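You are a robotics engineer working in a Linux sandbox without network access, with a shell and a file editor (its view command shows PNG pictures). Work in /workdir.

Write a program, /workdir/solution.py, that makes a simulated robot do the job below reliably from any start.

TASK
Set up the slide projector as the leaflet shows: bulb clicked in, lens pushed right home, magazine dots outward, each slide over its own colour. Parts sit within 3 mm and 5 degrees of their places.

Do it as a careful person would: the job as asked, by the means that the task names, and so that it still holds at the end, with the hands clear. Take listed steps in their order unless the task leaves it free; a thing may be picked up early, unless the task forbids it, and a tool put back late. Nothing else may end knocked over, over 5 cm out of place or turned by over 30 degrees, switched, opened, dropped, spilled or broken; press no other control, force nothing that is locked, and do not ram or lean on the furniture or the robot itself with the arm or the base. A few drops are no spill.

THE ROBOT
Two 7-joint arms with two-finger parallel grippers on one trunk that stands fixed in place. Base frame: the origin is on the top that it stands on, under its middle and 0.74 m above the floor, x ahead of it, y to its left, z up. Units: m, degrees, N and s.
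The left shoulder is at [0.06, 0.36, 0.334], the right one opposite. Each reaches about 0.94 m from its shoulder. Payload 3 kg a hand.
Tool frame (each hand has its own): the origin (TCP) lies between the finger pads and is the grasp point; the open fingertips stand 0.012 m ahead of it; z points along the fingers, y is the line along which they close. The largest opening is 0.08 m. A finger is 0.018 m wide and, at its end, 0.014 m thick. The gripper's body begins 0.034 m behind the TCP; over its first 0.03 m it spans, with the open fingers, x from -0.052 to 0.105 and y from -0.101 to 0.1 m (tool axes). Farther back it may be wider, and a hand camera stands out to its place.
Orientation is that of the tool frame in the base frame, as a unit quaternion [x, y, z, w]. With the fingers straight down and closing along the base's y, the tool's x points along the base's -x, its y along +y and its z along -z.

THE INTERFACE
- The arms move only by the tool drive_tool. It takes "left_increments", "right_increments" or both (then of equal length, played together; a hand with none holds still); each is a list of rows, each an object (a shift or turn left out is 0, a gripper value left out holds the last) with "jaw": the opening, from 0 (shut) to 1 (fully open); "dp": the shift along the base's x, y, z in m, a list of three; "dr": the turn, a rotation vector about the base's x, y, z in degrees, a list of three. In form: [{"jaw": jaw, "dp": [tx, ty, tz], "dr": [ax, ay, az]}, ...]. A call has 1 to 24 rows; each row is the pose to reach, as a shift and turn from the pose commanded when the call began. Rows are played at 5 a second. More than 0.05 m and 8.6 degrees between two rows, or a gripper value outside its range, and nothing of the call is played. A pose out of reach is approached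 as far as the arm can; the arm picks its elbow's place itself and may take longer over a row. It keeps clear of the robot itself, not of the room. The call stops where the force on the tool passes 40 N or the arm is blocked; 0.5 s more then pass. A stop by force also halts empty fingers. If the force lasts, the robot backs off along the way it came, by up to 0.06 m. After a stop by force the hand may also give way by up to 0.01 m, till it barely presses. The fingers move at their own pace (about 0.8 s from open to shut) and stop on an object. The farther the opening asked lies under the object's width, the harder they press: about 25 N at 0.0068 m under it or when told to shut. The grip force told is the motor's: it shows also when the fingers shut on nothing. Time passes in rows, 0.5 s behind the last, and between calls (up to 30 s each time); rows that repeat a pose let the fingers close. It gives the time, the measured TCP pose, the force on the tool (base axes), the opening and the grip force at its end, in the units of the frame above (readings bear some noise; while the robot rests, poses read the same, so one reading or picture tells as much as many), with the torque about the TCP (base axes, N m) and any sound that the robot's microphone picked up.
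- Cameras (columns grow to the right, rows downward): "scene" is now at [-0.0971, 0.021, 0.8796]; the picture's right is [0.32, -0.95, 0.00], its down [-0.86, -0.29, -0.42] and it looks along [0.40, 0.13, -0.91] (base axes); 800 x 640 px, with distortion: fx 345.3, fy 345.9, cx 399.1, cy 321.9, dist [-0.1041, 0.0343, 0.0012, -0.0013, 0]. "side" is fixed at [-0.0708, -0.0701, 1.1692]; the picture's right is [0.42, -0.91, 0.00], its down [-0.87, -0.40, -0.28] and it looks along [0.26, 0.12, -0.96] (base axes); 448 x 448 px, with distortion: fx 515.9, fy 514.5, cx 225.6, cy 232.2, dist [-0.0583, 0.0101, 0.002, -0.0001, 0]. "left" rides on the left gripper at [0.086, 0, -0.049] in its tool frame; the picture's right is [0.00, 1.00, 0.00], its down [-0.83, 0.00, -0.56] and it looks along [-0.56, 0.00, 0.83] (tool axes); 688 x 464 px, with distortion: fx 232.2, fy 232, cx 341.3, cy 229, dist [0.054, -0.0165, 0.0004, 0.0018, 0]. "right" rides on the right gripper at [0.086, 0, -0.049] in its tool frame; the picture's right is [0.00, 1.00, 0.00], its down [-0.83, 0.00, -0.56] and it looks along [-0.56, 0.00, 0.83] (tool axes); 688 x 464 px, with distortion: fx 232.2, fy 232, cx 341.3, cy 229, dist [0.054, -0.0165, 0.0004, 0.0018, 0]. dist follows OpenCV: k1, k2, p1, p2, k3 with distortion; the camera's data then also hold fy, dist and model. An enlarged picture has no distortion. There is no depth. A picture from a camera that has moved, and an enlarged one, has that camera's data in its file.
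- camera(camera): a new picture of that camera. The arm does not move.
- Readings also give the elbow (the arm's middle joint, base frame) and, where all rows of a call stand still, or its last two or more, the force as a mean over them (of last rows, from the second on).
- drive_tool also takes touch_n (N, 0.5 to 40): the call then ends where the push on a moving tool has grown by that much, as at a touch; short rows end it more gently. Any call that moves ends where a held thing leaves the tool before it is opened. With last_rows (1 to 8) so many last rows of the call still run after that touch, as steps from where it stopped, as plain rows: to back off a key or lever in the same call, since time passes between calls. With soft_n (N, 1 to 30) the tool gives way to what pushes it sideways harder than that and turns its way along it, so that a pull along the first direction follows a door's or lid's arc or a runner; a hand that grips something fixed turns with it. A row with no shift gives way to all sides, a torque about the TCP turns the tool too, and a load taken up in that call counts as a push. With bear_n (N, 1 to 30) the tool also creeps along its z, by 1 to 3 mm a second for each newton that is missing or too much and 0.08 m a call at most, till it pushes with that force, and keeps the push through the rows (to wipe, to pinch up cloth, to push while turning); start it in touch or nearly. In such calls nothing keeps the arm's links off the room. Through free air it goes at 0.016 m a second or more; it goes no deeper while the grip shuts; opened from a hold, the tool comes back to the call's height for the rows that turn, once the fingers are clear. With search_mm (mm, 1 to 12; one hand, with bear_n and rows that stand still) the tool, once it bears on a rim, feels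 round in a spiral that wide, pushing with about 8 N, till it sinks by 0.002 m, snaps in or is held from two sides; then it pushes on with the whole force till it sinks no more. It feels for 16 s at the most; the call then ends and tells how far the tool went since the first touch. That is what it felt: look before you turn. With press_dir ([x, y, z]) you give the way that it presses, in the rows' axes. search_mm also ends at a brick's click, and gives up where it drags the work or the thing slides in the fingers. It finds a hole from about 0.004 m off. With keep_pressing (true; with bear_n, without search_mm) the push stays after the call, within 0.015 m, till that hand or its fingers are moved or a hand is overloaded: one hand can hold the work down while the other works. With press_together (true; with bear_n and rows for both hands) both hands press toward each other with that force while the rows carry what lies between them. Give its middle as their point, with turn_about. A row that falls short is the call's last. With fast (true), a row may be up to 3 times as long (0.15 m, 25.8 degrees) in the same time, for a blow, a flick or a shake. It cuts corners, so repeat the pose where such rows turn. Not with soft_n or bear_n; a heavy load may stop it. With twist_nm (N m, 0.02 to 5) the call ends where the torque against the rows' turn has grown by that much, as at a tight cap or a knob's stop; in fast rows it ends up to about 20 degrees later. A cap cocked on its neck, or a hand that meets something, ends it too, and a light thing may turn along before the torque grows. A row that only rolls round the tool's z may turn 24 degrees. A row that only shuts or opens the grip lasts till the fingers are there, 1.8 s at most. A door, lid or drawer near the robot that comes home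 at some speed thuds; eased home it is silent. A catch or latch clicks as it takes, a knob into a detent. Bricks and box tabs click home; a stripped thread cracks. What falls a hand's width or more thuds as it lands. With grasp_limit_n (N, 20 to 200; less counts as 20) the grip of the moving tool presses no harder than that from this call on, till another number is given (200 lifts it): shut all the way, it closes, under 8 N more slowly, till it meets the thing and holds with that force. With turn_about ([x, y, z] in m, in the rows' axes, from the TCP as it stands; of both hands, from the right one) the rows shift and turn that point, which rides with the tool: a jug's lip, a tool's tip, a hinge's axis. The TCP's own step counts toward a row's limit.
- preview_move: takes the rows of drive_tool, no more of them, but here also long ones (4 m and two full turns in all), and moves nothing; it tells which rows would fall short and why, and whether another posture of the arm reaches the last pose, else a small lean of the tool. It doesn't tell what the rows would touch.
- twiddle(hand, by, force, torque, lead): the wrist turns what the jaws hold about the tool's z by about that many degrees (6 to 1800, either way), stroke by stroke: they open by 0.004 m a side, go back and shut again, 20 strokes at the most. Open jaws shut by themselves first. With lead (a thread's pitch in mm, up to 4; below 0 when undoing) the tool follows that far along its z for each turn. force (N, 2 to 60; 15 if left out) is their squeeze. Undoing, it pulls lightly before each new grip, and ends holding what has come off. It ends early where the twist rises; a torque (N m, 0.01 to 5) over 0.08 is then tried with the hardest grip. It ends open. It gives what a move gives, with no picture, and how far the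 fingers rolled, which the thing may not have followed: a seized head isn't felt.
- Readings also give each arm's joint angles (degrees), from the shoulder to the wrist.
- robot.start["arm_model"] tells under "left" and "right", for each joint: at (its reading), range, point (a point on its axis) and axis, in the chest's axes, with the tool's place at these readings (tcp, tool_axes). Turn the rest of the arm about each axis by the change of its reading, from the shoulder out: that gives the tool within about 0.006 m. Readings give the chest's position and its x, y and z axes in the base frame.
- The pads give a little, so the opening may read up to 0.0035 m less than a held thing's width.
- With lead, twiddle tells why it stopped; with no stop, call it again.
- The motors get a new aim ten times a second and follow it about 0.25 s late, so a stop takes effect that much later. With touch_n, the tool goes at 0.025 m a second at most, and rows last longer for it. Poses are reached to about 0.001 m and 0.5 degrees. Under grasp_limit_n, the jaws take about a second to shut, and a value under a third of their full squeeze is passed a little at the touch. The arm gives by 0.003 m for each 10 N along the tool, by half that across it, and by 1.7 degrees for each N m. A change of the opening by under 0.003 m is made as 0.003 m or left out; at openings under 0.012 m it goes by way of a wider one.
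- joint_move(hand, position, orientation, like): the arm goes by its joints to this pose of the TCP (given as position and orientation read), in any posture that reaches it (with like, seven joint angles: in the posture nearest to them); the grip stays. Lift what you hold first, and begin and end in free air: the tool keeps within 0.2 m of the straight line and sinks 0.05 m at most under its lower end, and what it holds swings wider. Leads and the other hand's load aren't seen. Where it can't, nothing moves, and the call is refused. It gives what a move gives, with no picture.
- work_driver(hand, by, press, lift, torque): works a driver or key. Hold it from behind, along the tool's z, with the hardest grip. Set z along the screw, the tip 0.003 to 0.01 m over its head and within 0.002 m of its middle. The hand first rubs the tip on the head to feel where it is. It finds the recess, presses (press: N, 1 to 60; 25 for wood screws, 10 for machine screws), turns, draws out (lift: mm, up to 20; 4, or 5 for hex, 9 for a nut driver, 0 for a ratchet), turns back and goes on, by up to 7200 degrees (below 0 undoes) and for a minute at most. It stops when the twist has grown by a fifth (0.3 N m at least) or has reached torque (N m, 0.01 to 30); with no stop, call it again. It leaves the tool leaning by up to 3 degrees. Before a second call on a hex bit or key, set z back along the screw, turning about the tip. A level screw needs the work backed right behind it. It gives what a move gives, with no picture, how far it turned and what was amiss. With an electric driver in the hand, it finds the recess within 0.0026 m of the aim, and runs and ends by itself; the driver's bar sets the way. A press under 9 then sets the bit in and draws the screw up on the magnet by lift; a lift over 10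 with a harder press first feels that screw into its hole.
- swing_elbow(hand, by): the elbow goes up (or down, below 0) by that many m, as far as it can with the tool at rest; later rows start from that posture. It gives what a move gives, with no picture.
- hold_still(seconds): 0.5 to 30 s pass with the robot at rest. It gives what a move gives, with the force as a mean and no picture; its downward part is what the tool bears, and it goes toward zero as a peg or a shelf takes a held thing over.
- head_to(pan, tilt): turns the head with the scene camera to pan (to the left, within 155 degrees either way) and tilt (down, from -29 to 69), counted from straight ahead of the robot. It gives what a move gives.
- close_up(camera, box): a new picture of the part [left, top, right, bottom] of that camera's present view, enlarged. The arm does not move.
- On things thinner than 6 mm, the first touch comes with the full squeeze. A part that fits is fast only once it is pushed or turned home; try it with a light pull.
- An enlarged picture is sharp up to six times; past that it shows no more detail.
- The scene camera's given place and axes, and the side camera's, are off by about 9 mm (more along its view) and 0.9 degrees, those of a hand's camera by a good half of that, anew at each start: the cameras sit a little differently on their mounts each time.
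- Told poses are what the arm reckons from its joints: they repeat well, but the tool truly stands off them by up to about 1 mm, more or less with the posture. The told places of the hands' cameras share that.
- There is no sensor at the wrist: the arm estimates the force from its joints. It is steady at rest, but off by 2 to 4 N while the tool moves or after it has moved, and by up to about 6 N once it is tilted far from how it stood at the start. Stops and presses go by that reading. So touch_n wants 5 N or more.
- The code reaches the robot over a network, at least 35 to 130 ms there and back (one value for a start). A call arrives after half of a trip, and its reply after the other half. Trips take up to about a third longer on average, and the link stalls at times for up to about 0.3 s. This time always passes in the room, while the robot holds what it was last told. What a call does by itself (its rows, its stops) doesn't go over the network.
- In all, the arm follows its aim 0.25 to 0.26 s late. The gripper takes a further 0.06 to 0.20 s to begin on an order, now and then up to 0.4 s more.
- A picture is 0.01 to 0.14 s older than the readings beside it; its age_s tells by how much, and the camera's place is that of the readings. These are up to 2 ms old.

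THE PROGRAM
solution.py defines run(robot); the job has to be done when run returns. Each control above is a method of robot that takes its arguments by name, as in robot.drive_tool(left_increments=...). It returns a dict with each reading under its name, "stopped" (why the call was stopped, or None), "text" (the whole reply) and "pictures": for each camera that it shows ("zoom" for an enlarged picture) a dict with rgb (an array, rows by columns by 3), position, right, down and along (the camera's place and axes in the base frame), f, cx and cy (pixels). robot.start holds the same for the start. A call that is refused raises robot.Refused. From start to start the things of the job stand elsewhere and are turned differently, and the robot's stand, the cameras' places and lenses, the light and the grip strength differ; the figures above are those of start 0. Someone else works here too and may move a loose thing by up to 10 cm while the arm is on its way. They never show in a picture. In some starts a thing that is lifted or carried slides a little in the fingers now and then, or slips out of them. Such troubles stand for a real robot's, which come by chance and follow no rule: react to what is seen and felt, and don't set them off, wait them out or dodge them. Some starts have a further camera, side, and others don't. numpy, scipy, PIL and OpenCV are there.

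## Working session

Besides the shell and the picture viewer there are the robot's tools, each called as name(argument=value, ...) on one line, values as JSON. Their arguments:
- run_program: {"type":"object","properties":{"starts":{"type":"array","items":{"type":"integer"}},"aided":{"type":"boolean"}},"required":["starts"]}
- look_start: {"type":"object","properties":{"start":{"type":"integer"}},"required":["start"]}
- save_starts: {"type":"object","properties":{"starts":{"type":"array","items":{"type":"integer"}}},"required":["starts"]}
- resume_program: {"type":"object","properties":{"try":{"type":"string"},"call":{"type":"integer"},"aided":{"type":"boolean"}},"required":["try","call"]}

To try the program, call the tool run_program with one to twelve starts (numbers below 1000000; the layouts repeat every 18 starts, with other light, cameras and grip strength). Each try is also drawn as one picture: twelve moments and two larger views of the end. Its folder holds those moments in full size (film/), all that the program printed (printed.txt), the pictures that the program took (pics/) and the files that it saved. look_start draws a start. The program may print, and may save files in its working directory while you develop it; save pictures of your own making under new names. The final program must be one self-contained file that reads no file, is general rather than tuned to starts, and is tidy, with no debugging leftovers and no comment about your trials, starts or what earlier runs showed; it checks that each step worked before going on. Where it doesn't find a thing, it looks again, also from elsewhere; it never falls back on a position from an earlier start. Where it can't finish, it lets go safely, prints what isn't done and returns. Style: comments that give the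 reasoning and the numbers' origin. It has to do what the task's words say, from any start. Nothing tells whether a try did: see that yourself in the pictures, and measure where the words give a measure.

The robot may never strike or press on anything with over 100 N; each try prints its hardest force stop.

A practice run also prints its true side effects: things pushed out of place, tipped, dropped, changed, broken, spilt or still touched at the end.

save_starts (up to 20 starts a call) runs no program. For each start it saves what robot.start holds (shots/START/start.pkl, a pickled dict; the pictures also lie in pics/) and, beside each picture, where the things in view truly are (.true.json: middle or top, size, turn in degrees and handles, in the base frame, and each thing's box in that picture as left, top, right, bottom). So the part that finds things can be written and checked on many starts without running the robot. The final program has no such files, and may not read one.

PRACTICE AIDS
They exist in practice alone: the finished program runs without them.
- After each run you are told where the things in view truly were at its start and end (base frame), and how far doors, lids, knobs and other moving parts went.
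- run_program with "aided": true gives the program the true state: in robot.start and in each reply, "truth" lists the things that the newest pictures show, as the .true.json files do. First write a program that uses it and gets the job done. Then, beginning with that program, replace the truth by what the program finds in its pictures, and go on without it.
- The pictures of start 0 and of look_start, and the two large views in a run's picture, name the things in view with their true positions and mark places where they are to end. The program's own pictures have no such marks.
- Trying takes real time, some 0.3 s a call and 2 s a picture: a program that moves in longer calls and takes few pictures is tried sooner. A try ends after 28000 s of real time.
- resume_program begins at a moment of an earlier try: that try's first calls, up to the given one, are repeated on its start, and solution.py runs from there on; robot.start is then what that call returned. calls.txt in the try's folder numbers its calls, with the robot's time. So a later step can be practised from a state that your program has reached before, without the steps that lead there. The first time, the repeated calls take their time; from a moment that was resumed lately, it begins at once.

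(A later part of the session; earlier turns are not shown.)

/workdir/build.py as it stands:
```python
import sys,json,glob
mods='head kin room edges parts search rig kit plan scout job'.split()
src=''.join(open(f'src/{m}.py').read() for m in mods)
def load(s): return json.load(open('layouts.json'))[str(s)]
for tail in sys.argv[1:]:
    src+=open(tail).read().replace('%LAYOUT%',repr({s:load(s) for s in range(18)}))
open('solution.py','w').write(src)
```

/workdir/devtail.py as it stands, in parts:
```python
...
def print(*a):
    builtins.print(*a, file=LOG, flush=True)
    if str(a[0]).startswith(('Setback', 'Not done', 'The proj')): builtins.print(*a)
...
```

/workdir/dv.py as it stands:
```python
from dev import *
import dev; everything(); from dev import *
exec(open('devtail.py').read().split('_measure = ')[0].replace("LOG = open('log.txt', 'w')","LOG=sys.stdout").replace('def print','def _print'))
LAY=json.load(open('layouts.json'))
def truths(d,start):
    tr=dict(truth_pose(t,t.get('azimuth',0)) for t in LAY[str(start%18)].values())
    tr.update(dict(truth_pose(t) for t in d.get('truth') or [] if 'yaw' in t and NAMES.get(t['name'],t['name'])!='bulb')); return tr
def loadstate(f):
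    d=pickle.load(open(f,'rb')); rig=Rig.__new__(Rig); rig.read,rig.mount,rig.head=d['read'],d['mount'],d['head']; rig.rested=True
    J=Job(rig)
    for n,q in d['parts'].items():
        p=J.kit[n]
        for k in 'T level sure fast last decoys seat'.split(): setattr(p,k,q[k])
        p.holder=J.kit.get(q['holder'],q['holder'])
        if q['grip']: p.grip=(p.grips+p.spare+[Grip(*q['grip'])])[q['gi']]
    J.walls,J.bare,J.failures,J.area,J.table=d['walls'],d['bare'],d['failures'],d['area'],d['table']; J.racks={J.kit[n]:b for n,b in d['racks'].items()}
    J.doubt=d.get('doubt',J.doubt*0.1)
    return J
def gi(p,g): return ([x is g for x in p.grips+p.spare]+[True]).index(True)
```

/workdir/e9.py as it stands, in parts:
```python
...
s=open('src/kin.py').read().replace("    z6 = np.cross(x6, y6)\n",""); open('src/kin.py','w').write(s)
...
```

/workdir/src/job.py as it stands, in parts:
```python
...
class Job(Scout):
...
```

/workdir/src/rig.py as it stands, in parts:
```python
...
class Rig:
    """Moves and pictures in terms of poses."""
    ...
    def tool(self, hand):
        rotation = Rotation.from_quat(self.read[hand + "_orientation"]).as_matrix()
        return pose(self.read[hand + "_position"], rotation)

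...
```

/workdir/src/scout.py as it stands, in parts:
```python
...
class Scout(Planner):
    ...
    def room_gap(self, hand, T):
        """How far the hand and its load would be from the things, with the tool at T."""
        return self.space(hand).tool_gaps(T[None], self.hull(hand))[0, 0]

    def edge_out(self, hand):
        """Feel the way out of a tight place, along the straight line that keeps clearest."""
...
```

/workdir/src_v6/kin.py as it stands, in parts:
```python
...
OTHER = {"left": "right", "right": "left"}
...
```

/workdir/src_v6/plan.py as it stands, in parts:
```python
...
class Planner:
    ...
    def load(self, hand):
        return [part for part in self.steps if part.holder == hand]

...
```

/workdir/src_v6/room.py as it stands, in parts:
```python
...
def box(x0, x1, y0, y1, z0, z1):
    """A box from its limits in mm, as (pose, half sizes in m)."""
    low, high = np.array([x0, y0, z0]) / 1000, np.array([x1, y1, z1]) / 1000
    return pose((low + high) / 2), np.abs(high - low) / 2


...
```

```bash
cd /workdir; grep -n "Setback\|^==" runs/061_start510/log.txt | cut -c1-170; cat > t91.py <<'EOF'
from dv import *
import glob
n=0
for f in sorted(glob.glob('runs/0[3-6]*/s[0-9]*.pkl')):
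    try: J=loadstate(f)
    except Exception as e: continue
    n+=1
    for h in OTHER:
        g=J.room_gap(h,J.rig.tool(h))
        if g<0.002:
            J.rig.can_reach=lambda *a: True
            got=[]
            J.rig.glide=lambda hand,poses,*a,**k: got.append(poses[0])
            J.edge_out(h)
            print(f,h,'gap %.1f'%(g*1000),[p.name for p in J.load(h)],(J.rig.tool(h)[:3,3]*1000).round(),'toolz',J.rig.tool(h)[:3,2].round(1),'->',((got[0]-J.rig.tool(h))[:3,3]*1000).round() if got else None)
print(n)
EOF
OMP_NUM_THREADS=1 python3 t91.py | tail -50
```

```text
7:== install bulb t 12 real 25
18:Setback: the bulb seems to have slipped.
20:== install bulb t 64 real 56
36:== install condenser t 106 real 91
52:== install heat filter t 144 real 120
65:== install cover t 192 real 148
79:== install lens t 230 real 178
97:== install magazine t 280 real 211
127:== install white slide t 392 real 278
150:== install green slide t 462 real 322
170:== install blue slide t 544 real 376
188:== install red slide t 626 real 429
194:Setback: the right hand didn't get there: stopped in row 7 (right hand): the held thing left the tool; the commanded pose is now the measured one.
208:== install red slide t 667 real 466
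219:Setback: the left arm didn't get there: stopped (right hand): the force on the tool passed its limit at 46 N (the readings are from after the stop) (hand on the other
225:== install red slide t 727 real 513
244:== install yellow slide t 823 real 588
runs/030_start13/s063.pkl left gap -9.2 ['bulb'] [ 215. -201.  100.] toolz [-0.  -0.7 -0.7] -> [ 0.  0. 30.]
runs/030_start17/s060.pkl left gap 0.0 [] [ 374. -207.   47.] toolz [-0.4  0.1 -0.9] -> [18.  0. 18.]
runs/031_start13/s069.pkl left gap 0.9 ['lens'] [217.  14.  92.] toolz [-0.4  0.  -0.9] -> [ 0. 14. 14.]
runs/031_start17/s045.pkl right gap -4.4 [] [ 377. -201.   43.] toolz [-0.4  0.  -0.9] -> [21.  0. 21.]
runs/033_start107/s043.pkl right gap -4.0 [] [ 376. -200.   43.] toolz [-0.4  0.  -0.9] -> [21.  0. 21.]
runs/042_start208/s041.pkl right gap 1.4 [] [404.  49.  30.] toolz [-0.3 -0.  -0.9] -> [ 0.  0. 50.]
runs/042_start208/s043.pkl right gap 1.0 [] [402.  48.  28.] toolz [-0.4  0.  -0.9] -> [42.  0. 42.]
runs/042_start208/s045.pkl left gap 1.8 [] [402.  48.  28.] toolz [-0.4 -0.1 -0.9] -> [ 0.  0. 50.]
runs/042_start208/s047.pkl left gap 0.8 [] [401.  48.  27.] toolz [-0.2  0.1 -1. ] -> [46.  0. 46.]
runs/042_start208/s049.pkl right gap 1.7 [] [400.  48.  30.] toolz [-0.1 -0.  -1. ] -> [39.  0. 39.]
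runs/042_start208/s052.pkl left gap 0.9 [] [404.  48.  28.] toolz [-0.5  0.  -0.8] -> [ 0.  0. 50.]
runs/042_start208/s054.pkl left gap 1.1 [] [402.  48.  28.] toolz [-0.5 -0.  -0.8] -> [ 0.  0. 50.]
runs/042_start208/s057.pkl right gap 1.5 [] [404.  48.  28.] toolz [-0.5 -0.1 -0.8] -> [ 0.  0. 50.]
runs/042_start208/s059.pkl right gap 0.7 [] [401.  47.  30.] toolz [-0.5  0.  -0.8] -> [42.  0. 42.]
runs/042_start208/s061.pkl left gap 1.3 [] [398.  47.  30.] toolz [ 0.1  0.1 -1. ] -> [49.  0. 49.]
runs/042_start208/s063.pkl right gap 1.0 [] [401.  46.  30.] toolz [-0.2  0.  -1. ] -> [ 0.  0. 50.]
runs/056_start415/s020.pkl right gap -4.7 ['bulb'] [299. 109. 110.] toolz [ 0.9 -0.  -0.4] -> [-21.   0.  21.]
runs/056_start428/s085.pkl right gap -0.1 [] [397. 297.  44.] toolz [ 0.4  0.1 -0.9] -> [-25.   0.  25.]
runs/056_start428/s090.pkl right gap -0.5 [] [402. 295.  44.] toolz [ 0.4  0.1 -0.9] -> [-25.   0.  25.]
runs/056_start428/s094.pkl right gap -0.1 [] [397. 297.  44.] toolz [ 0.4  0.1 -0.9] -> [-25.   0.  25.]
runs/056_start428/s099.pkl right gap -0.8 [] [403. 295.  44.] toolz [ 0.4  0.1 -0.9] -> [-25.   0.  25.]
runs/056_start428/s103.pkl left gap 0.0 [] [397. 297.  45.] toolz [ 0.4  0.1 -0.9] -> [-25.   0.  25.]
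runs/056_start428/s107.pkl right gap -0.3 [] [397. 297.  44.] toolz [ 0.4  0.1 -0.9] -> [-25.   0.  25.]
runs/056_start428/s112.pkl left gap 0.8 [] [397. 296.  44.] toolz [ 0.4  0.1 -0.9] -> [-25.   0.  25.]
runs/056_start428/s117.pkl right gap -0.4 [] [398. 297.  44.] toolz [ 0.4  0.1 -0.9] -> [-25.   0.  25.]
runs/056_start428/s121.pkl left gap 0.0 [] [397. 297.  45.] toolz [ 0.4  0.1 -0.9] -> [-25.   0.  25.]
runs/056_start428/s125.pkl right gap 0.2 [] [396. 296.  44.] toolz [ 0.4  0.1 -0.9] -> [-25.   0.  25.]
runs/056_start428/s130.pkl left gap 0.3 [] [397. 296.  44.] toolz [ 0.4  0.1 -0.9] -> [-25.   0.  25.]
runs/057_start430/s121.pkl right gap -12.8 ['green slide'] [228. 130. 126.] toolz [ 0. -0. -1.] -> [ 0.  0. 30.]
runs/057_start431/s093.pkl right gap -2.2 [] [ 378. -199.   45.] toolz [-0.4  0.  -0.9] -> [18.  0. 18.]
runs/061_start521/s041.pkl right gap -1.2 [] [ 373. -201.   39.] toolz [-0.3  0.  -1. ] -> [ 0.  0. 40.]
647
```

```bash
cd /workdir; python3 build.py devtail.py
```

```text
(no output)
```

run_program(starts=[510,515,521,513,533,546], aided=true)

```text
start 510: the program ran to its end; ended at 968 s after 614 calls; force stops 0; side effects: none; picture: runs/070_start510/film.png
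truly, at the start (base frame, m): slide projector middle [0.309, -0.217, 0.059], turned -93.0 degrees; condenser lens middle [0.18, 0.016, 0.03], turned -108.0 degrees; heat filter middle [0.167, -0.026, 0.03], turned -108.0 degrees; lamp house cover middle [0.373, 0.08, 0.048], turned 81.0 degrees; projection lens middle [0.5, -0.444, 0.023], turned 91.0 degrees; slide magazine middle [0.448, -0.571, 0.014], turned 59.0 degrees; red slide middle [0.271, -0.519, 0.029], turned -85.0 degrees; white slide middle [0.261, -0.412, 0.029], turned -85.0 degrees; blue slide middle [0.275, -0.555, 0.029], turned -85.0 degrees; yellow slide middle [0.265, -0.448, 0.029], turned -85.0 degrees; green slide middle [0.268, -0.483, 0.029], turned -85.0 degrees; projector bulb middle [0.111, 0.185, 0.014], turned -165.0 degrees; leaflet middle [0.611, -0.172, 0.133], turned -88.0 degrees; lens cradle middle [0.425, -0.425, 0.008], turned -90.0 degrees; slide rack middle [0.268, -0.483, 0.009], turned -85.0 degrees
truly, at the end (base frame, m): slide projector middle [0.309, -0.217, 0.059], turned -93.0 degrees; condenser lens middle [0.354, -0.165, 0.084], turned -93.0 degrees; heat filter middle [0.352, -0.201, 0.084], turned -93.0 degrees; lamp house cover middle [0.353, -0.164, 0.098], turned 87.0 degrees; projection lens middle [0.347, -0.293, 0.083], turned -92.0 degrees; slide magazine middle [0.255, -0.214, 0.064], turned -93.0 degrees; red slide middle [0.258, -0.17, 0.079], turned -93.0 degrees; white slide middle [0.256, -0.193, 0.079], turned -94.0 degrees; blue slide middle [0.256, -0.214, 0.079], turned -94.0 degrees; yellow slide middle [0.254, -0.236, 0.079], turned -93.0 degrees; green slide middle [0.253, -0.258, 0.079], turned -93.0 degrees; projector bulb middle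 [0.355, -0.126, 0.088], turned 51.0 degrees; slide rack middle [0.268, -0.484, 0.009], turned -85.0 degrees; lens cradle middle [0.425, -0.425, 0.008], turned -90.0 degrees
Setback: the left hand didn't get there: stopped in row 7 (left hand): the held thing left the tool; the commanded pose is now the measured one.
The projector is set up.

start 515: the program ran to its end; ended at 901 s after 586 calls; force stops 0; side effects: none; picture: runs/070_start515/film.png
truly, at the start (base frame, m): slide projector middle [0.317, 0.22, 0.059], turned -101.0 degrees; condenser lens middle [0.226, 0.459, 0.03], turned -74.0 degrees; heat filter middle [0.238, 0.416, 0.03], turned -74.0 degrees; lamp house cover middle [0.395, 0.544, 0.048], turned 174.0 degrees; projection lens middle [0.426, 0.017, 0.03], turned -84.0 degrees; slide magazine middle [0.585, -0.105, 0.014], turned 45.0 degrees; red slide middle [0.309, -0.129, 0.029], turned -78.0 degrees; white slide middle [0.287, -0.024, 0.029], turned -78.0 degrees; blue slide middle [0.317, -0.165, 0.029], turned -78.0 degrees; yellow slide middle [0.295, -0.059, 0.029], turned -78.0 degrees; green slide middle [0.302, -0.094, 0.029], turned -78.0 degrees; projector bulb middle [0.143, 0.566, 0.014], turned 111.0 degrees; lens cradle middle [0.426, 0.013, 0.008], turned -84.0 degrees; leaflet middle [0.576, 0.247, 0.133], turned -89.0 degrees; slide rack middle [0.302, -0.094, 0.009], turned -78.0 degrees; glass rack middle [0.232, 0.438, 0.01], turned -74.0 degrees
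truly, at the end (base frame, m): slide projector middle [0.317, 0.22, 0.059], turned -101.0 degrees; condenser lens middle [0.37, 0.265, 0.084], turned -101.0 degrees; heat filter middle [0.362, 0.23, 0.084], turned -101.0 degrees; lamp house cover middle [0.37, 0.266, 0.098], turned 79.0 degrees; projection lens middle [0.344, 0.139, 0.083], turned -101.0 degrees; slide magazine middle [0.264, 0.231, 0.064], turned -102.0 degrees; red slide middle [0.274, 0.274, 0.079], turned -102.0 degrees; white slide middle [0.269, 0.253, 0.079], turned -102.0 degrees; blue slide middle [0.264, 0.231, 0.079], turned -102.0 degrees; yellow slide middle [0.26, 0.21, 0.079], turned -102.0 degrees; green slide middle [0.256, 0.189, 0.079], turned -102.0 degrees; projector bulb middle [0.376, 0.304, 0.088], turned 79.0 degrees; lamp block middle [0.209, 0.559, 0.01], turned -104.0 degrees; glass rack middle [0.232, 0.437, 0.01], turned -74.0 degrees
Setback: the bulb seems to have slipped.
Setback: the bulb seems to have slipped.
Setback: the left arm didn't get there: stopped (left hand): the held thing left the tool; the commanded pose is now the measured one.
The projector is set up.

start 521: the program ran to its end; ended at 921 s after 607 calls; force stops 0; side effects: none; picture: runs/070_start521/film.png
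truly, at the start (base frame, m): slide projector middle [0.3, 0.009, 0.059], turned 175.0 degrees; condenser lens middle [0.322, 0.255, 0.03], turned -107.0 degrees; heat filter middle [0.309, 0.213, 0.03], turned -107.0 degrees; lamp house cover middle [0.502, 0.288, 0.048], turned -150.0 degrees; projection lens middle [0.369, -0.178, 0.023], turned -94.0 degrees; slide magazine middle [0.462, -0.397, 0.014], turned 171.0 degrees; red slide middle [0.224, -0.318, 0.029], turned -124.0 degrees; white slide middle [0.285, -0.229, 0.029], turned -124.0 degrees; blue slide middle [0.204, -0.348, 0.029], turned -124.0 degrees; yellow slide middle [0.264, -0.259, 0.029], turned -124.0 degrees; green slide middle [0.244, -0.289, 0.029], turned -124.0 degrees; projector bulb middle [0.079, 0.202, 0.014], turned 110.0 degrees; leaflet middle [0.598, -0.052, 0.133], turned -83.0 degrees; lens cradle middle [0.425, -0.225, 0.008], turned -90.0 degrees; glass rack middle [0.316, 0.234, 0.01], turned -107.0 degrees; slide rack middle [0.244, -0.289, 0.009], turned -124.0 degrees
truly, at the end (base frame, m): slide projector middle [0.3, 0.009, 0.059], turned 175.0 degrees; condenser lens middle [0.35, -0.037, 0.084], turned 175.0 degrees; heat filter middle [0.315, -0.034, 0.084], turned 175.0 degrees; lamp house cover middle [0.351, -0.037, 0.098], turned 175.0 degrees; projection lens middle [0.221, -0.027, 0.083], turned 175.0 degrees; slide magazine middle [0.305, 0.063, 0.064], turned 175.0 degrees; red slide middle [0.348, 0.06, 0.079], turned 175.0 degrees; white slide middle [0.326, 0.061, 0.079], turned 175.0 degrees; blue slide middle [0.305, 0.065, 0.079], turned 174.0 degrees; yellow slide middle [0.283, 0.066, 0.079], turned 175.0 degrees; green slide middle [0.261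, 0.069, 0.079], turned 175.0 degrees; projector bulb middle [0.389, -0.041, 0.088], turned -18.0 degrees
Setback: something is in the way of the fingers at the lens.
Setback: something is in the way of the fingers at the lens.
Setback: the left hand didn't get there: stopped in row 7 (left hand): the held thing left the tool; the commanded pose is now the measured one.
Setback: the green slide seems to have slipped.
Setback: the blue slide seems to have slipped.
The projector is set up.

start 513: the program ran to its end; ended at 756 s after 493 calls; force stops 0; side effects: none; picture: runs/070_start513/film.png
truly, at the start (base frame, m): slide projector middle [0.354, 0.034, 0.059], turned -167.0 degrees; condenser lens middle [0.222, 0.239, 0.03], turned -92.0 degrees; heat filter middle [0.22, 0.195, 0.03], turned -92.0 degrees; lamp house cover middle [0.38, 0.278, 0.048], turned 59.0 degrees; projection lens middle [0.447, -0.154, 0.03], turned -93.0 degrees; slide magazine middle [0.476, -0.282, 0.014], turned 84.0 degrees; red slide middle [0.219, -0.3, 0.029], turned -54.0 degrees; white slide middle [0.154, -0.213, 0.029], turned -54.0 degrees; blue slide middle [0.24, -0.329, 0.029], turned -54.0 degrees; yellow slide middle [0.176, -0.242, 0.029], turned -54.0 degrees; green slide middle [0.197, -0.271, 0.029], turned -54.0 degrees; projector bulb middle [0.139, 0.213, 0.014], turned -74.0 degrees; leaflet middle [0.632, 0.007, 0.133], turned -91.0 degrees; lens cradle middle [0.446, -0.158, 0.008], turned -93.0 degrees; slide rack middle [0.197, -0.271, 0.009], turned -54.0 degrees
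truly, at the end (base frame, m): slide projector middle [0.354, 0.034, 0.059], turned -167.0 degrees; condenser lens middle [0.416, 0.005, 0.084], turned -167.0 degrees; heat filter middle [0.381, -0.002, 0.084], turned -167.0 degrees; lamp house cover middle [0.417, 0.005, 0.098], turned 13.0 degrees; projection lens middle [0.291, -0.024, 0.083], turned -167.0 degrees; slide magazine middle [0.343, 0.085, 0.064], turned -167.0 degrees; red slide middle [0.386, 0.095, 0.079], turned 13.0 degrees; white slide middle [0.364, 0.091, 0.079], turned -167.0 degrees; blue slide middle [0.342, 0.087, 0.079], turned -167.0 degrees; yellow slide middle [0.321, 0.08, 0.079], turned -167.0 degrees; green slide middle [0.3, 0.075, 0.079], turned -167.0 degrees; projector bulb middle [0.454, 0.014, 0.088], turned 60.0 degrees
Setback: something is in the way of the fingers at the bulb.
Setback: the red slide seems to have slipped.
The projector is set up.

start 533: the program ran to its end; ended at 747 s after 510 calls; force stops 0; side effects: none; picture: runs/070_start533/film.png
truly, at the start (base frame, m): slide projector middle [0.317, 0.22, 0.059], turned -101.0 degrees; condenser lens middle [0.226, 0.459, 0.03], turned -74.0 degrees; heat filter middle [0.239, 0.416, 0.03], turned -74.0 degrees; lamp house cover middle [0.395, 0.544, 0.048], turned 174.0 degrees; projection lens middle [0.426, 0.017, 0.03], turned -84.0 degrees; slide magazine middle [0.585, -0.105, 0.014], turned 45.0 degrees; red slide middle [0.309, -0.129, 0.029], turned -78.0 degrees; white slide middle [0.287, -0.024, 0.029], turned -78.0 degrees; blue slide middle [0.317, -0.165, 0.029], turned -78.0 degrees; yellow slide middle [0.295, -0.059, 0.029], turned -78.0 degrees; green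 slide middle [0.302, -0.094, 0.029], turned -78.0 degrees; projector bulb middle [0.143, 0.565, 0.014], turned 111.0 degrees; leaflet middle [0.576, 0.247, 0.133], turned -89.0 degrees; lens cradle middle [0.426, 0.013, 0.008], turned -84.0 degrees; glass rack middle [0.232, 0.437, 0.01], turned -74.0 degrees; lamp block middle [0.209, 0.559, 0.01], turned -104.0 degrees
truly, at the end (base frame, m): slide projector middle [0.317, 0.22, 0.059], turned -101.0 degrees; condenser lens middle [0.369, 0.264, 0.084], turned -101.0 degrees; heat filter middle [0.361, 0.23, 0.084], turned -101.0 degrees; lamp house cover middle [0.368, 0.267, 0.098], turned 79.0 degrees; projection lens middle [0.344, 0.138, 0.083], turned -101.0 degrees; slide magazine middle [0.264, 0.231, 0.064], turned -101.0 degrees; red slide middle [0.273, 0.274, 0.079], turned -101.0 degrees; white slide middle [0.268, 0.253, 0.079], turned -101.0 degrees; blue slide middle [0.264, 0.231, 0.079], turned -101.0 degrees; yellow slide middle [0.26, 0.21, 0.079], turned -102.0 degrees; green slide middle [0.255, 0.188, 0.079], turned -102.0 degrees; projector bulb middle [0.376, 0.303, 0.088], turned -111.0 degrees; lamp block middle [0.209, 0.559, 0.01], turned -104.0 degrees; glass rack middle [0.232, 0.437, 0.01], turned -74.0 degrees
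Setback: the condenser seems to have slipped.
The projector is set up.

start 546: the program ran to its end; ended at 919 s after 583 calls; force stops 0; side effects: none; picture: runs/070_start546/film.png
truly, at the start (base frame, m): slide projector middle [0.309, -0.217, 0.059], turned -93.0 degrees; condenser lens middle [0.18, 0.016, 0.03], turned -108.0 degrees; heat filter middle [0.167, -0.026, 0.03], turned -108.0 degrees; lamp house cover middle [0.373, 0.08, 0.048], turned 81.0 degrees; projection lens middle [0.5, -0.444, 0.023], turned 91.0 degrees; slide magazine middle [0.448, -0.571, 0.014], turned 59.0 degrees; red slide middle [0.271, -0.519, 0.029], turned -85.0 degrees; white slide middle [0.261, -0.412, 0.029], turned -85.0 degrees; blue slide middle [0.275, -0.555, 0.029], turned -85.0 degrees; yellow slide middle [0.265, -0.448, 0.029], turned -85.0 degrees; green slide middle [0.268, -0.483, 0.029], turned -85.0 degrees; projector bulb middle [0.111, 0.185, 0.014], turned -165.0 degrees; lens cradle middle [0.425, -0.425, 0.008], turned -90.0 degrees; leaflet middle [0.611, -0.172, 0.133], turned -88.0 degrees; slide rack middle [0.268, -0.483, 0.009], turned -85.0 degrees
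truly, at the end (base frame, m): slide projector middle [0.309, -0.217, 0.059], turned -93.0 degrees; condenser lens middle [0.353, -0.165, 0.084], turned -93.0 degrees; heat filter middle [0.351, -0.201, 0.084], turned -93.0 degrees; lamp house cover middle [0.354, -0.164, 0.098], turned 88.0 degrees; projection lens middle [0.348, -0.293, 0.083], turned -93.0 degrees; slide magazine middle [0.255, -0.214, 0.064], turned -92.0 degrees; red slide middle [0.257, -0.169, 0.079], turned -92.0 degrees; white slide middle [0.255, -0.192, 0.079], turned -92.0 degrees; blue slide middle [0.256, -0.214, 0.079], turned -92.0 degrees; yellow slide middle [0.254, -0.236, 0.079], turned -92.0 degrees; green slide middle [0.253, -0.258, 0.079], turned -91.0 degrees; projector bulb middle [0.355, -0.126, 0.088], turned 51.0 degrees; slide rack middle [0.268, -0.483, 0.009], turned -85.0 degrees; lens cradle middle [0.425, -0.425, 0.008], turned -90.0 degrees
The projector is set up.
```

```bash
cd /workdir; grep -n "edge_out" runs/070*/log.txt | cut -c1-200; grep -n -A16 "^def cover_shape" src/parts.py; grep -n -A22 "^def slide_shape" src/parts.py; sed -n 95,211p src/kit.py; ls v | head -100 | tr '\n' ' '
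```

```text
runs/070_start513/log.txt:1:  edge_out left t 0 real 2
runs/070_start513/log.txt:2:  edge_out right t 8 real 5
runs/070_start515/log.txt:1:  edge_out right t 4 real 3
138:def cover_shape():
139-    s = Shape()
140-    s.block(-62, 62, -40, 40, 0, 78)
141-    s.block(-25, 25, -7, 7, 73, 96, 2.5)
142-    for way in (1, -1):  # the inner rim of its open side
143-        s.line((-59, way * 37, 0), (59, way * 37, 0), -Z, -Z)
144-        s.line((way * 59, -37, 0), (way * 59, 37, 0), -Z, -Z)
145-    s.paint("black", -18, 18, -3, 3, 91, 91)
146-    for way in (1, -1):
147-        s.paint("enamel", way * 42, way * 56, -34, 34, 78, 78)
148-        s.paint("enamel", -56, 56, way * 34, way * 34, 78, 78)
149-    return s
150-
151-
152-def hood_shape():
153-    """The colours of a cover that has toppled: its handle may be hidden, and its shaded inside may show."""
154-    s = Shape()
class Plate(Part):
    """A slide or glass. It goes in the way round that it stands in its rack, unless that is hard.

    `glass` is the radius of its glass, if it has one; `by_faces` and `by_edges` are the costs of those grips.
    """

    def __init__(self, name, colour, size, rounding, glass, by_faces, by_edges, **seating):
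        thickness, side, self.pitch = size  # the pitch is that of the slots in its rack
        top, leans = side / 2 - 6, (0, 15, -15, 30, -30)  # the fingers' shanks then stay above its neighbours
        holds = grips((0, 0, top), X, -Z, thickness, leans, by_faces) + grips((0, 0, top - 4), Y, -Z, side, leans, by_edges)
        holds += grips((0, 0, -top), X, Z, thickness, (0,), by_faces + 2)
        spare = []
        for way in (1, -1):
            for slant in np.radians((-12, 0, 12, 24, 36, 48, 60, 72)):
                approach = -np.cos(slant) * Z - np.sin(slant) * way * Y
                holds += grips((0, way * top, top), X, approach, thickness, (0,), by_faces + 2)
            # If it lies flat, the fingertips take its edges just clear of the table.
            for closing, off, lean in itertools.product((Y, Z), (0, 14, -14), (0, 20, -20)):
                spare += grips(way * (1 - thickness / 2) * X + off * np.cross(X, closing), closing, -way * X, side, (lean,),
                               6 + abs(off) / 7 + abs(lean) / 5, (-9 * np.sign(lean), 9))
        # In its rack it stands 4 mm above the table.
        stances = [mm(z=side / 2 + 4), mm(z=thickness / 2) @ turn("y", 90)]
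        boxes = [box(-thickness / 2, thickness / 2, -side / 2, side / 2, -side / 2, side / 2)]
        alike = [flip @ turn("x", angle) for flip in (SAME, HALF_TURN) for angle in range(0, 360, 90 if glass else 180)]
        super().__init__(name, plate_shape(colour, thickness, side, rounding, glass), boxes, 0.5, stances, holds, spare,
                         alike=alike, landings=[(0.0, SAME), (6.0, HALF_TURN)], play=0.005, slack=0.004, **seating)
        self.leans = [mm(z=side / 2 * np.cos(np.radians(lean)) + 4) @ turn("y", lean) for lean in (30, 60)]
        self.leans += [mm(z=side / 2 + 11) @ turn("x", swing) for swing in (20, 45)]  # dropped back askew into its rack
        self.jams += [mm(z=10) @ turn("x", swing) for swing in (20, -20, 45, -45, 70, -70)]

    def seats_with(self, grip):
        return True

    def rests_with(self, grip):
        return False

    def edge_on(self):
        """Whether a hand holds it by its faces."""
        return self.holder in OTHER and abs(self.T[1, 0]) > 0.9


def make_bulb(projector):
    """It lies on the table and has to stand in the socket, so the fingers come from its top or across its glass."""
    holds = (grips((0, 0, 14), Y, -Z, 28) + grips((2, 0, 5), Y, -X, 28, (0, 12, -12, 25, -25, 45, -45), 1)
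             + grips((4, 0, 12), Y, -X, 28, (52, -52), 2))
    spare = [grip for z, width, cost in ((16, 28, 3), (-5, 28, 3), (-17, 25, 5))
             for grip in grips((3, 0, z), Y, -X, width, STEEP, cost)]
    spare += [grip for x in (0, 5, -5) for grip in grips(O, Z, -X, 57, (0,), 3, (x, 5))]  # by its two ends
    return Part("bulb", bulb_shape(), [box(-14, 14, -14, 14, -17.6, 28.5), box(-8, 8, -8, 8, -28.5, -17.6)], 0.42,
                [mm(z=14) @ turn("y", -90), mm(z=36.6)], holds, spare, rolls=ROUND_ABOUT,
                home=projector, seat=mm(SOCKET_X, AXIS_Y, 87.3), entry=[(0, 0, 45), (0, 0, 16)])


def make_cover(projector):
    """It is held by its handle, or by a wall if it has toppled. Both its ends have the port for the light."""
    holds = (grips((0, 0, 89), Y, -Z, 14) + grips((0, 0, 92), Y, -Z, 14, (15, -15, 30, -30), 0.5)
             + grips((0, 0, 89), X, -Z, 50, (0,), 1.5))
    spare = grips((0, 0, 92), X, -Z, 50, (15, -15, 30, -30), 3)
    for way in (1, -1):
        spare += grips((0, way * 38.5, 7), Y, Z, 3, (0, 25, -25), 5)
        spare += grips((way * 60.5, 0, 7), X, Z, 3, (0, 25, -25, 45, -45), 6)
        spare += grips((0, way * 2, 90), X, unit((0, -2 * way, -1)), 50, (0,), 4)
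    cover = Part("cover", cover_shape(), [box(-62, 62, -40, 40, 0, 78), box(-25, 25, -7, 7, 78, 96)], 0.5,
                 [SAME, mm(z=40) @ turn("x", 90), mm(z=62) @ turn("y", 90)], holds, spare, alike=(SAME, HALF_TURN),
                 home=projector, seat=mm(-55, AXIS_Y, 50), entry=[(0, 0, 90), (0, 0, 74)],
                 landings=[(0.0, SAME), (0.0, HALF_TURN)])
    cover.leans = [mm(z=87.5) @ turn("x", 151)]  # upside down, it tips over on its handle
    cover.looks.append(hood_shape())
    cover.twins = [mm(z=39) @ turn("x", angle) @ mm(z=-39) for angle in (90, 180, 270)]
    return cover


def make_lens(projector):
    """It is held by its thick end, since the 40 mm of the thin one go into the barrel."""
    lens = Part("lens", lens_shape(), [box(-18, 18, -18, 18, -36, 4), box(-23, 23, -23, 23, 4, 36)], 0.46,
                [mm(z=23) @ turn("y", -90)], grips((2, 0, 21), Y, -X, 46, (0, 15, -15, 30, -30, 45, -45)),
                grips((2, 0, -15), Y, -X, 36, STEEP, 3) + grips((2, 0, 0), Z, -X, 72, (0,), 4), rolls=ROUND_ABOUT,
                home=projector, seat=mm(74, AXIS_Y, AXIS_Z) @ turn("y", 90), entry=[(48, 0, 45), (48, 0, 0), (44, 0, 0)])
    lens.leans = [mm(z=36), mm(z=36) @ turn("x", 180)]
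    return lens


def make_magazine(projector):
    """The cover stands in the way of the hand's body, so the magazine lands on its outer edge, leaning outward."""
    holds = grips((33, 0, 24), Y, -Z, 58, (0, 10, -10)) + grips((-25, 0, 22), Y, -Z, 58, (0, 25, -25), 3)
    spare = [grip for x in (0, 30, -30) for grip in grips((x, 0, 20), Y, -Z, 58, (0, 20, -20, 40, -40), 3)]
    spare += [grip._replace(T=turn("x", lean) @ mm(0, 24 * np.sin(np.radians(lean))) @ grip.T)
              for lean in (8, -8) for x in (33, -33) for grip in grips((x, 0, 24), Y, -Z, 58, (0,), 6)]
    for x in (22, -22):  # if it lies upside down or on a side
        spare += grips((x, 0, 8), Y, Z, 58, (0, 20, -20), 6)
        spare += grips((x, 19, 14), Z, -Y, 28, (0, 20, -20), 6) + grips((x, -19, 14), Z, Y, 28, (0, 20, -20), 6)
    magazine = Part("magazine", magazine_shape(), [box(-59, 59, -29, 29, 0, 28)], 0.4,
                    [SAME, mm(z=28) @ turn("x", 180), mm(z=29) @ turn("x", 90), mm(z=59) @ turn("y", 90)], holds, spare,
                    alike=(SAME, HALF_TURN), home=projector, seat=mm(0, TRAY_Y, 50), entry=[(0, 0, 60), (0, 0, 15)],
                    landings=[(lean / 8, mm(0, -28.6) @ turn("x", lean) @ mm(0, 29)) for lean in (7, 9, 11)], play=0.009)
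    magazine.jams += [mm(0, way * 7, 5.5) @ turn("x", way * 11) for way in (1, -1)]  # with one side on the tray's rim
    return magazine


def make_kit():
    """All the things by name, the easiest to tell first, and the parts in the leaflet's order."""
    projector = Part("projector", projector_shape(), PROJECTOR_BOXES, 0.33)
    bulb, cover, lens, magazine = (make(projector) for make in (make_bulb, make_cover, make_lens, make_magazine))
    condenser, heat_filter = (
        Plate(name, colour, (thickness, 52, 44), rounding=0.8, glass=20, by_faces=2, by_edges=0,
              home=projector, seat=mm(x, AXIS_Y, AXIS_Z), entry=[(0, 0, 68), (0, 0, 31)])
        for name, colour, thickness, x in (("condenser", "grey", 10, CONDENSER_X), ("heat filter", "jade", 5, FILTER_X)))
    red, white, blue, yellow, green = slides = [
        Plate(colour + " slide", colour, (3, 50, 36), rounding=1, glass=0, by_faces=0, by_edges=6,
              home=magazine, seat=mm(PITCH * (k - 2), 0, 29), entry=[(0, 0, 70), (0, 0, 29)])
        for k, colour in enumerate(COLOURS)]
    slope = np.degrees(np.arctan2(265, 148.5))
    leaflet = Part("leaflet", leaflet_shape(), placed(mm(0, -96.5) @ turn("x", slope), [box(-210, 210, 0, 304, -25, 3)])
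                   + [box(-210, 210, -40, 100, 0, 95), box(-210, 210, 10, 100, 0, 190), box(-210, 210, 45, 100, 0, 268)])
    block = Part("lamp block", block_shape(), [box(-30, 30, -30, 30, 0, 19)])
    things = [leaflet, projector, cover, magazine, lens, red, blue, yellow, green, heat_filter, white, condenser, bulb, block]
    return {part.name: part for part in things}, [bulb, condenser, heat_filter, cover, lens, magazine, *slides]
a.png b.png l017.png l021.png l025.png m0.png m1.png m2.png m3.png m4.png 
```

```bash
cd /workdir; head -8 runs/070_start513/calls.txt | cut -c1-260; head -8 runs/070_start515/calls.txt | cut -c1-260; cat > t92.py <<'EOF'
from dv import *
import glob
class R: pass
for f in sorted(glob.glob('shots/*/start.pkl'),key=lambda f:int(f.split('/')[1])):
    r=R(); r.start=pickle.load(open(f,'rb')); J=Job(Rig(r))
    J.unseen=[box(420, 800, -500, 500, 0, 268), box(50, 650, -700, 700, 0, 120)]
    out=[]
    for h in OTHER:
        g=J.room_gap(h,J.rig.tool(h)); got=[]
        if g<0.002:
            J.rig.can_reach=lambda *a: True
            J.rig.glide=lambda hand,poses,*a,**k: got.append(poses[0])
            J.edge_out(h)
            out.append((h,round(g*1000),(J.rig.tool(h)[:3,3]*1000).round(),((got[0]-J.rig.tool(h))[:3,3]*1000).round() if got else None))
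    if out and int(f.split('/')[1])<18: print(f,out)
EOF
OMP_NUM_THREADS=1 python3 t92.py
```

```text
1 0.7 s preview_move
2 2.5 s drive_tool
3 5.0 s joint_move
4 7.5 s joint_move
5 7.7 s preview_move
6 9.5 s drive_tool
7 11.4 s joint_move
8 13.2 s joint_move
1 2.2 s joint_move
2 3.9 s joint_move
3 4.1 s preview_move
4 6.1 s drive_tool
5 8.0 s joint_move
6 10.4 s joint_move
7 11.6 s hold_still
8 11.8 s close_up
shots/0/start.pkl [('right', -57, array([ 694., -359.,  312.]), array([-75.,   0.,   0.]))]
shots/3/start.pkl [('right', -58, array([ 694., -361.,  241.]), array([-74.,   0.,  74.]))]
shots/4/start.pkl [('left', -21, array([658., 232., 295.]), array([-39.,   0.,  39.]))]
shots/5/start.pkl [('left', -13, array([650., 156., 293.]), array([-28.,   0.,  28.]))]
shots/7/start.pkl [('left', -9, array([531., 412., 271.]), array([ 0.,  0., 25.]))]
shots/9/start.pkl [('right', 1, array([ 490., -275.,  281.]), array([ 0.,  0., 15.]))]
shots/10/start.pkl [('right', -57, array([ 694., -359.,  311.]), array([-75.,   0.,   0.]))]
shots/12/start.pkl [('left', -4, array([620., 219., 276.]), array([ 0.,  0., 20.]))]
shots/14/start.pkl [('left', -15, array([603., 216., 265.]), array([ 0.,  0., 35.])), ('right', -57, array([ 694., -360.,  264.]), array([-74.,   0.,  74.]))]
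shots/17/start.pkl [('left', -12, array([563., 172., 268.]), array([ 0.,  0., 30.]))]
```

```bash
cd /workdir; python3 build.py; cp solution.py cand_v7.py; rm -rf src_v7; cp -r src src_v7; grep -c "truth\|open(" solution.py
```

```text
0
```

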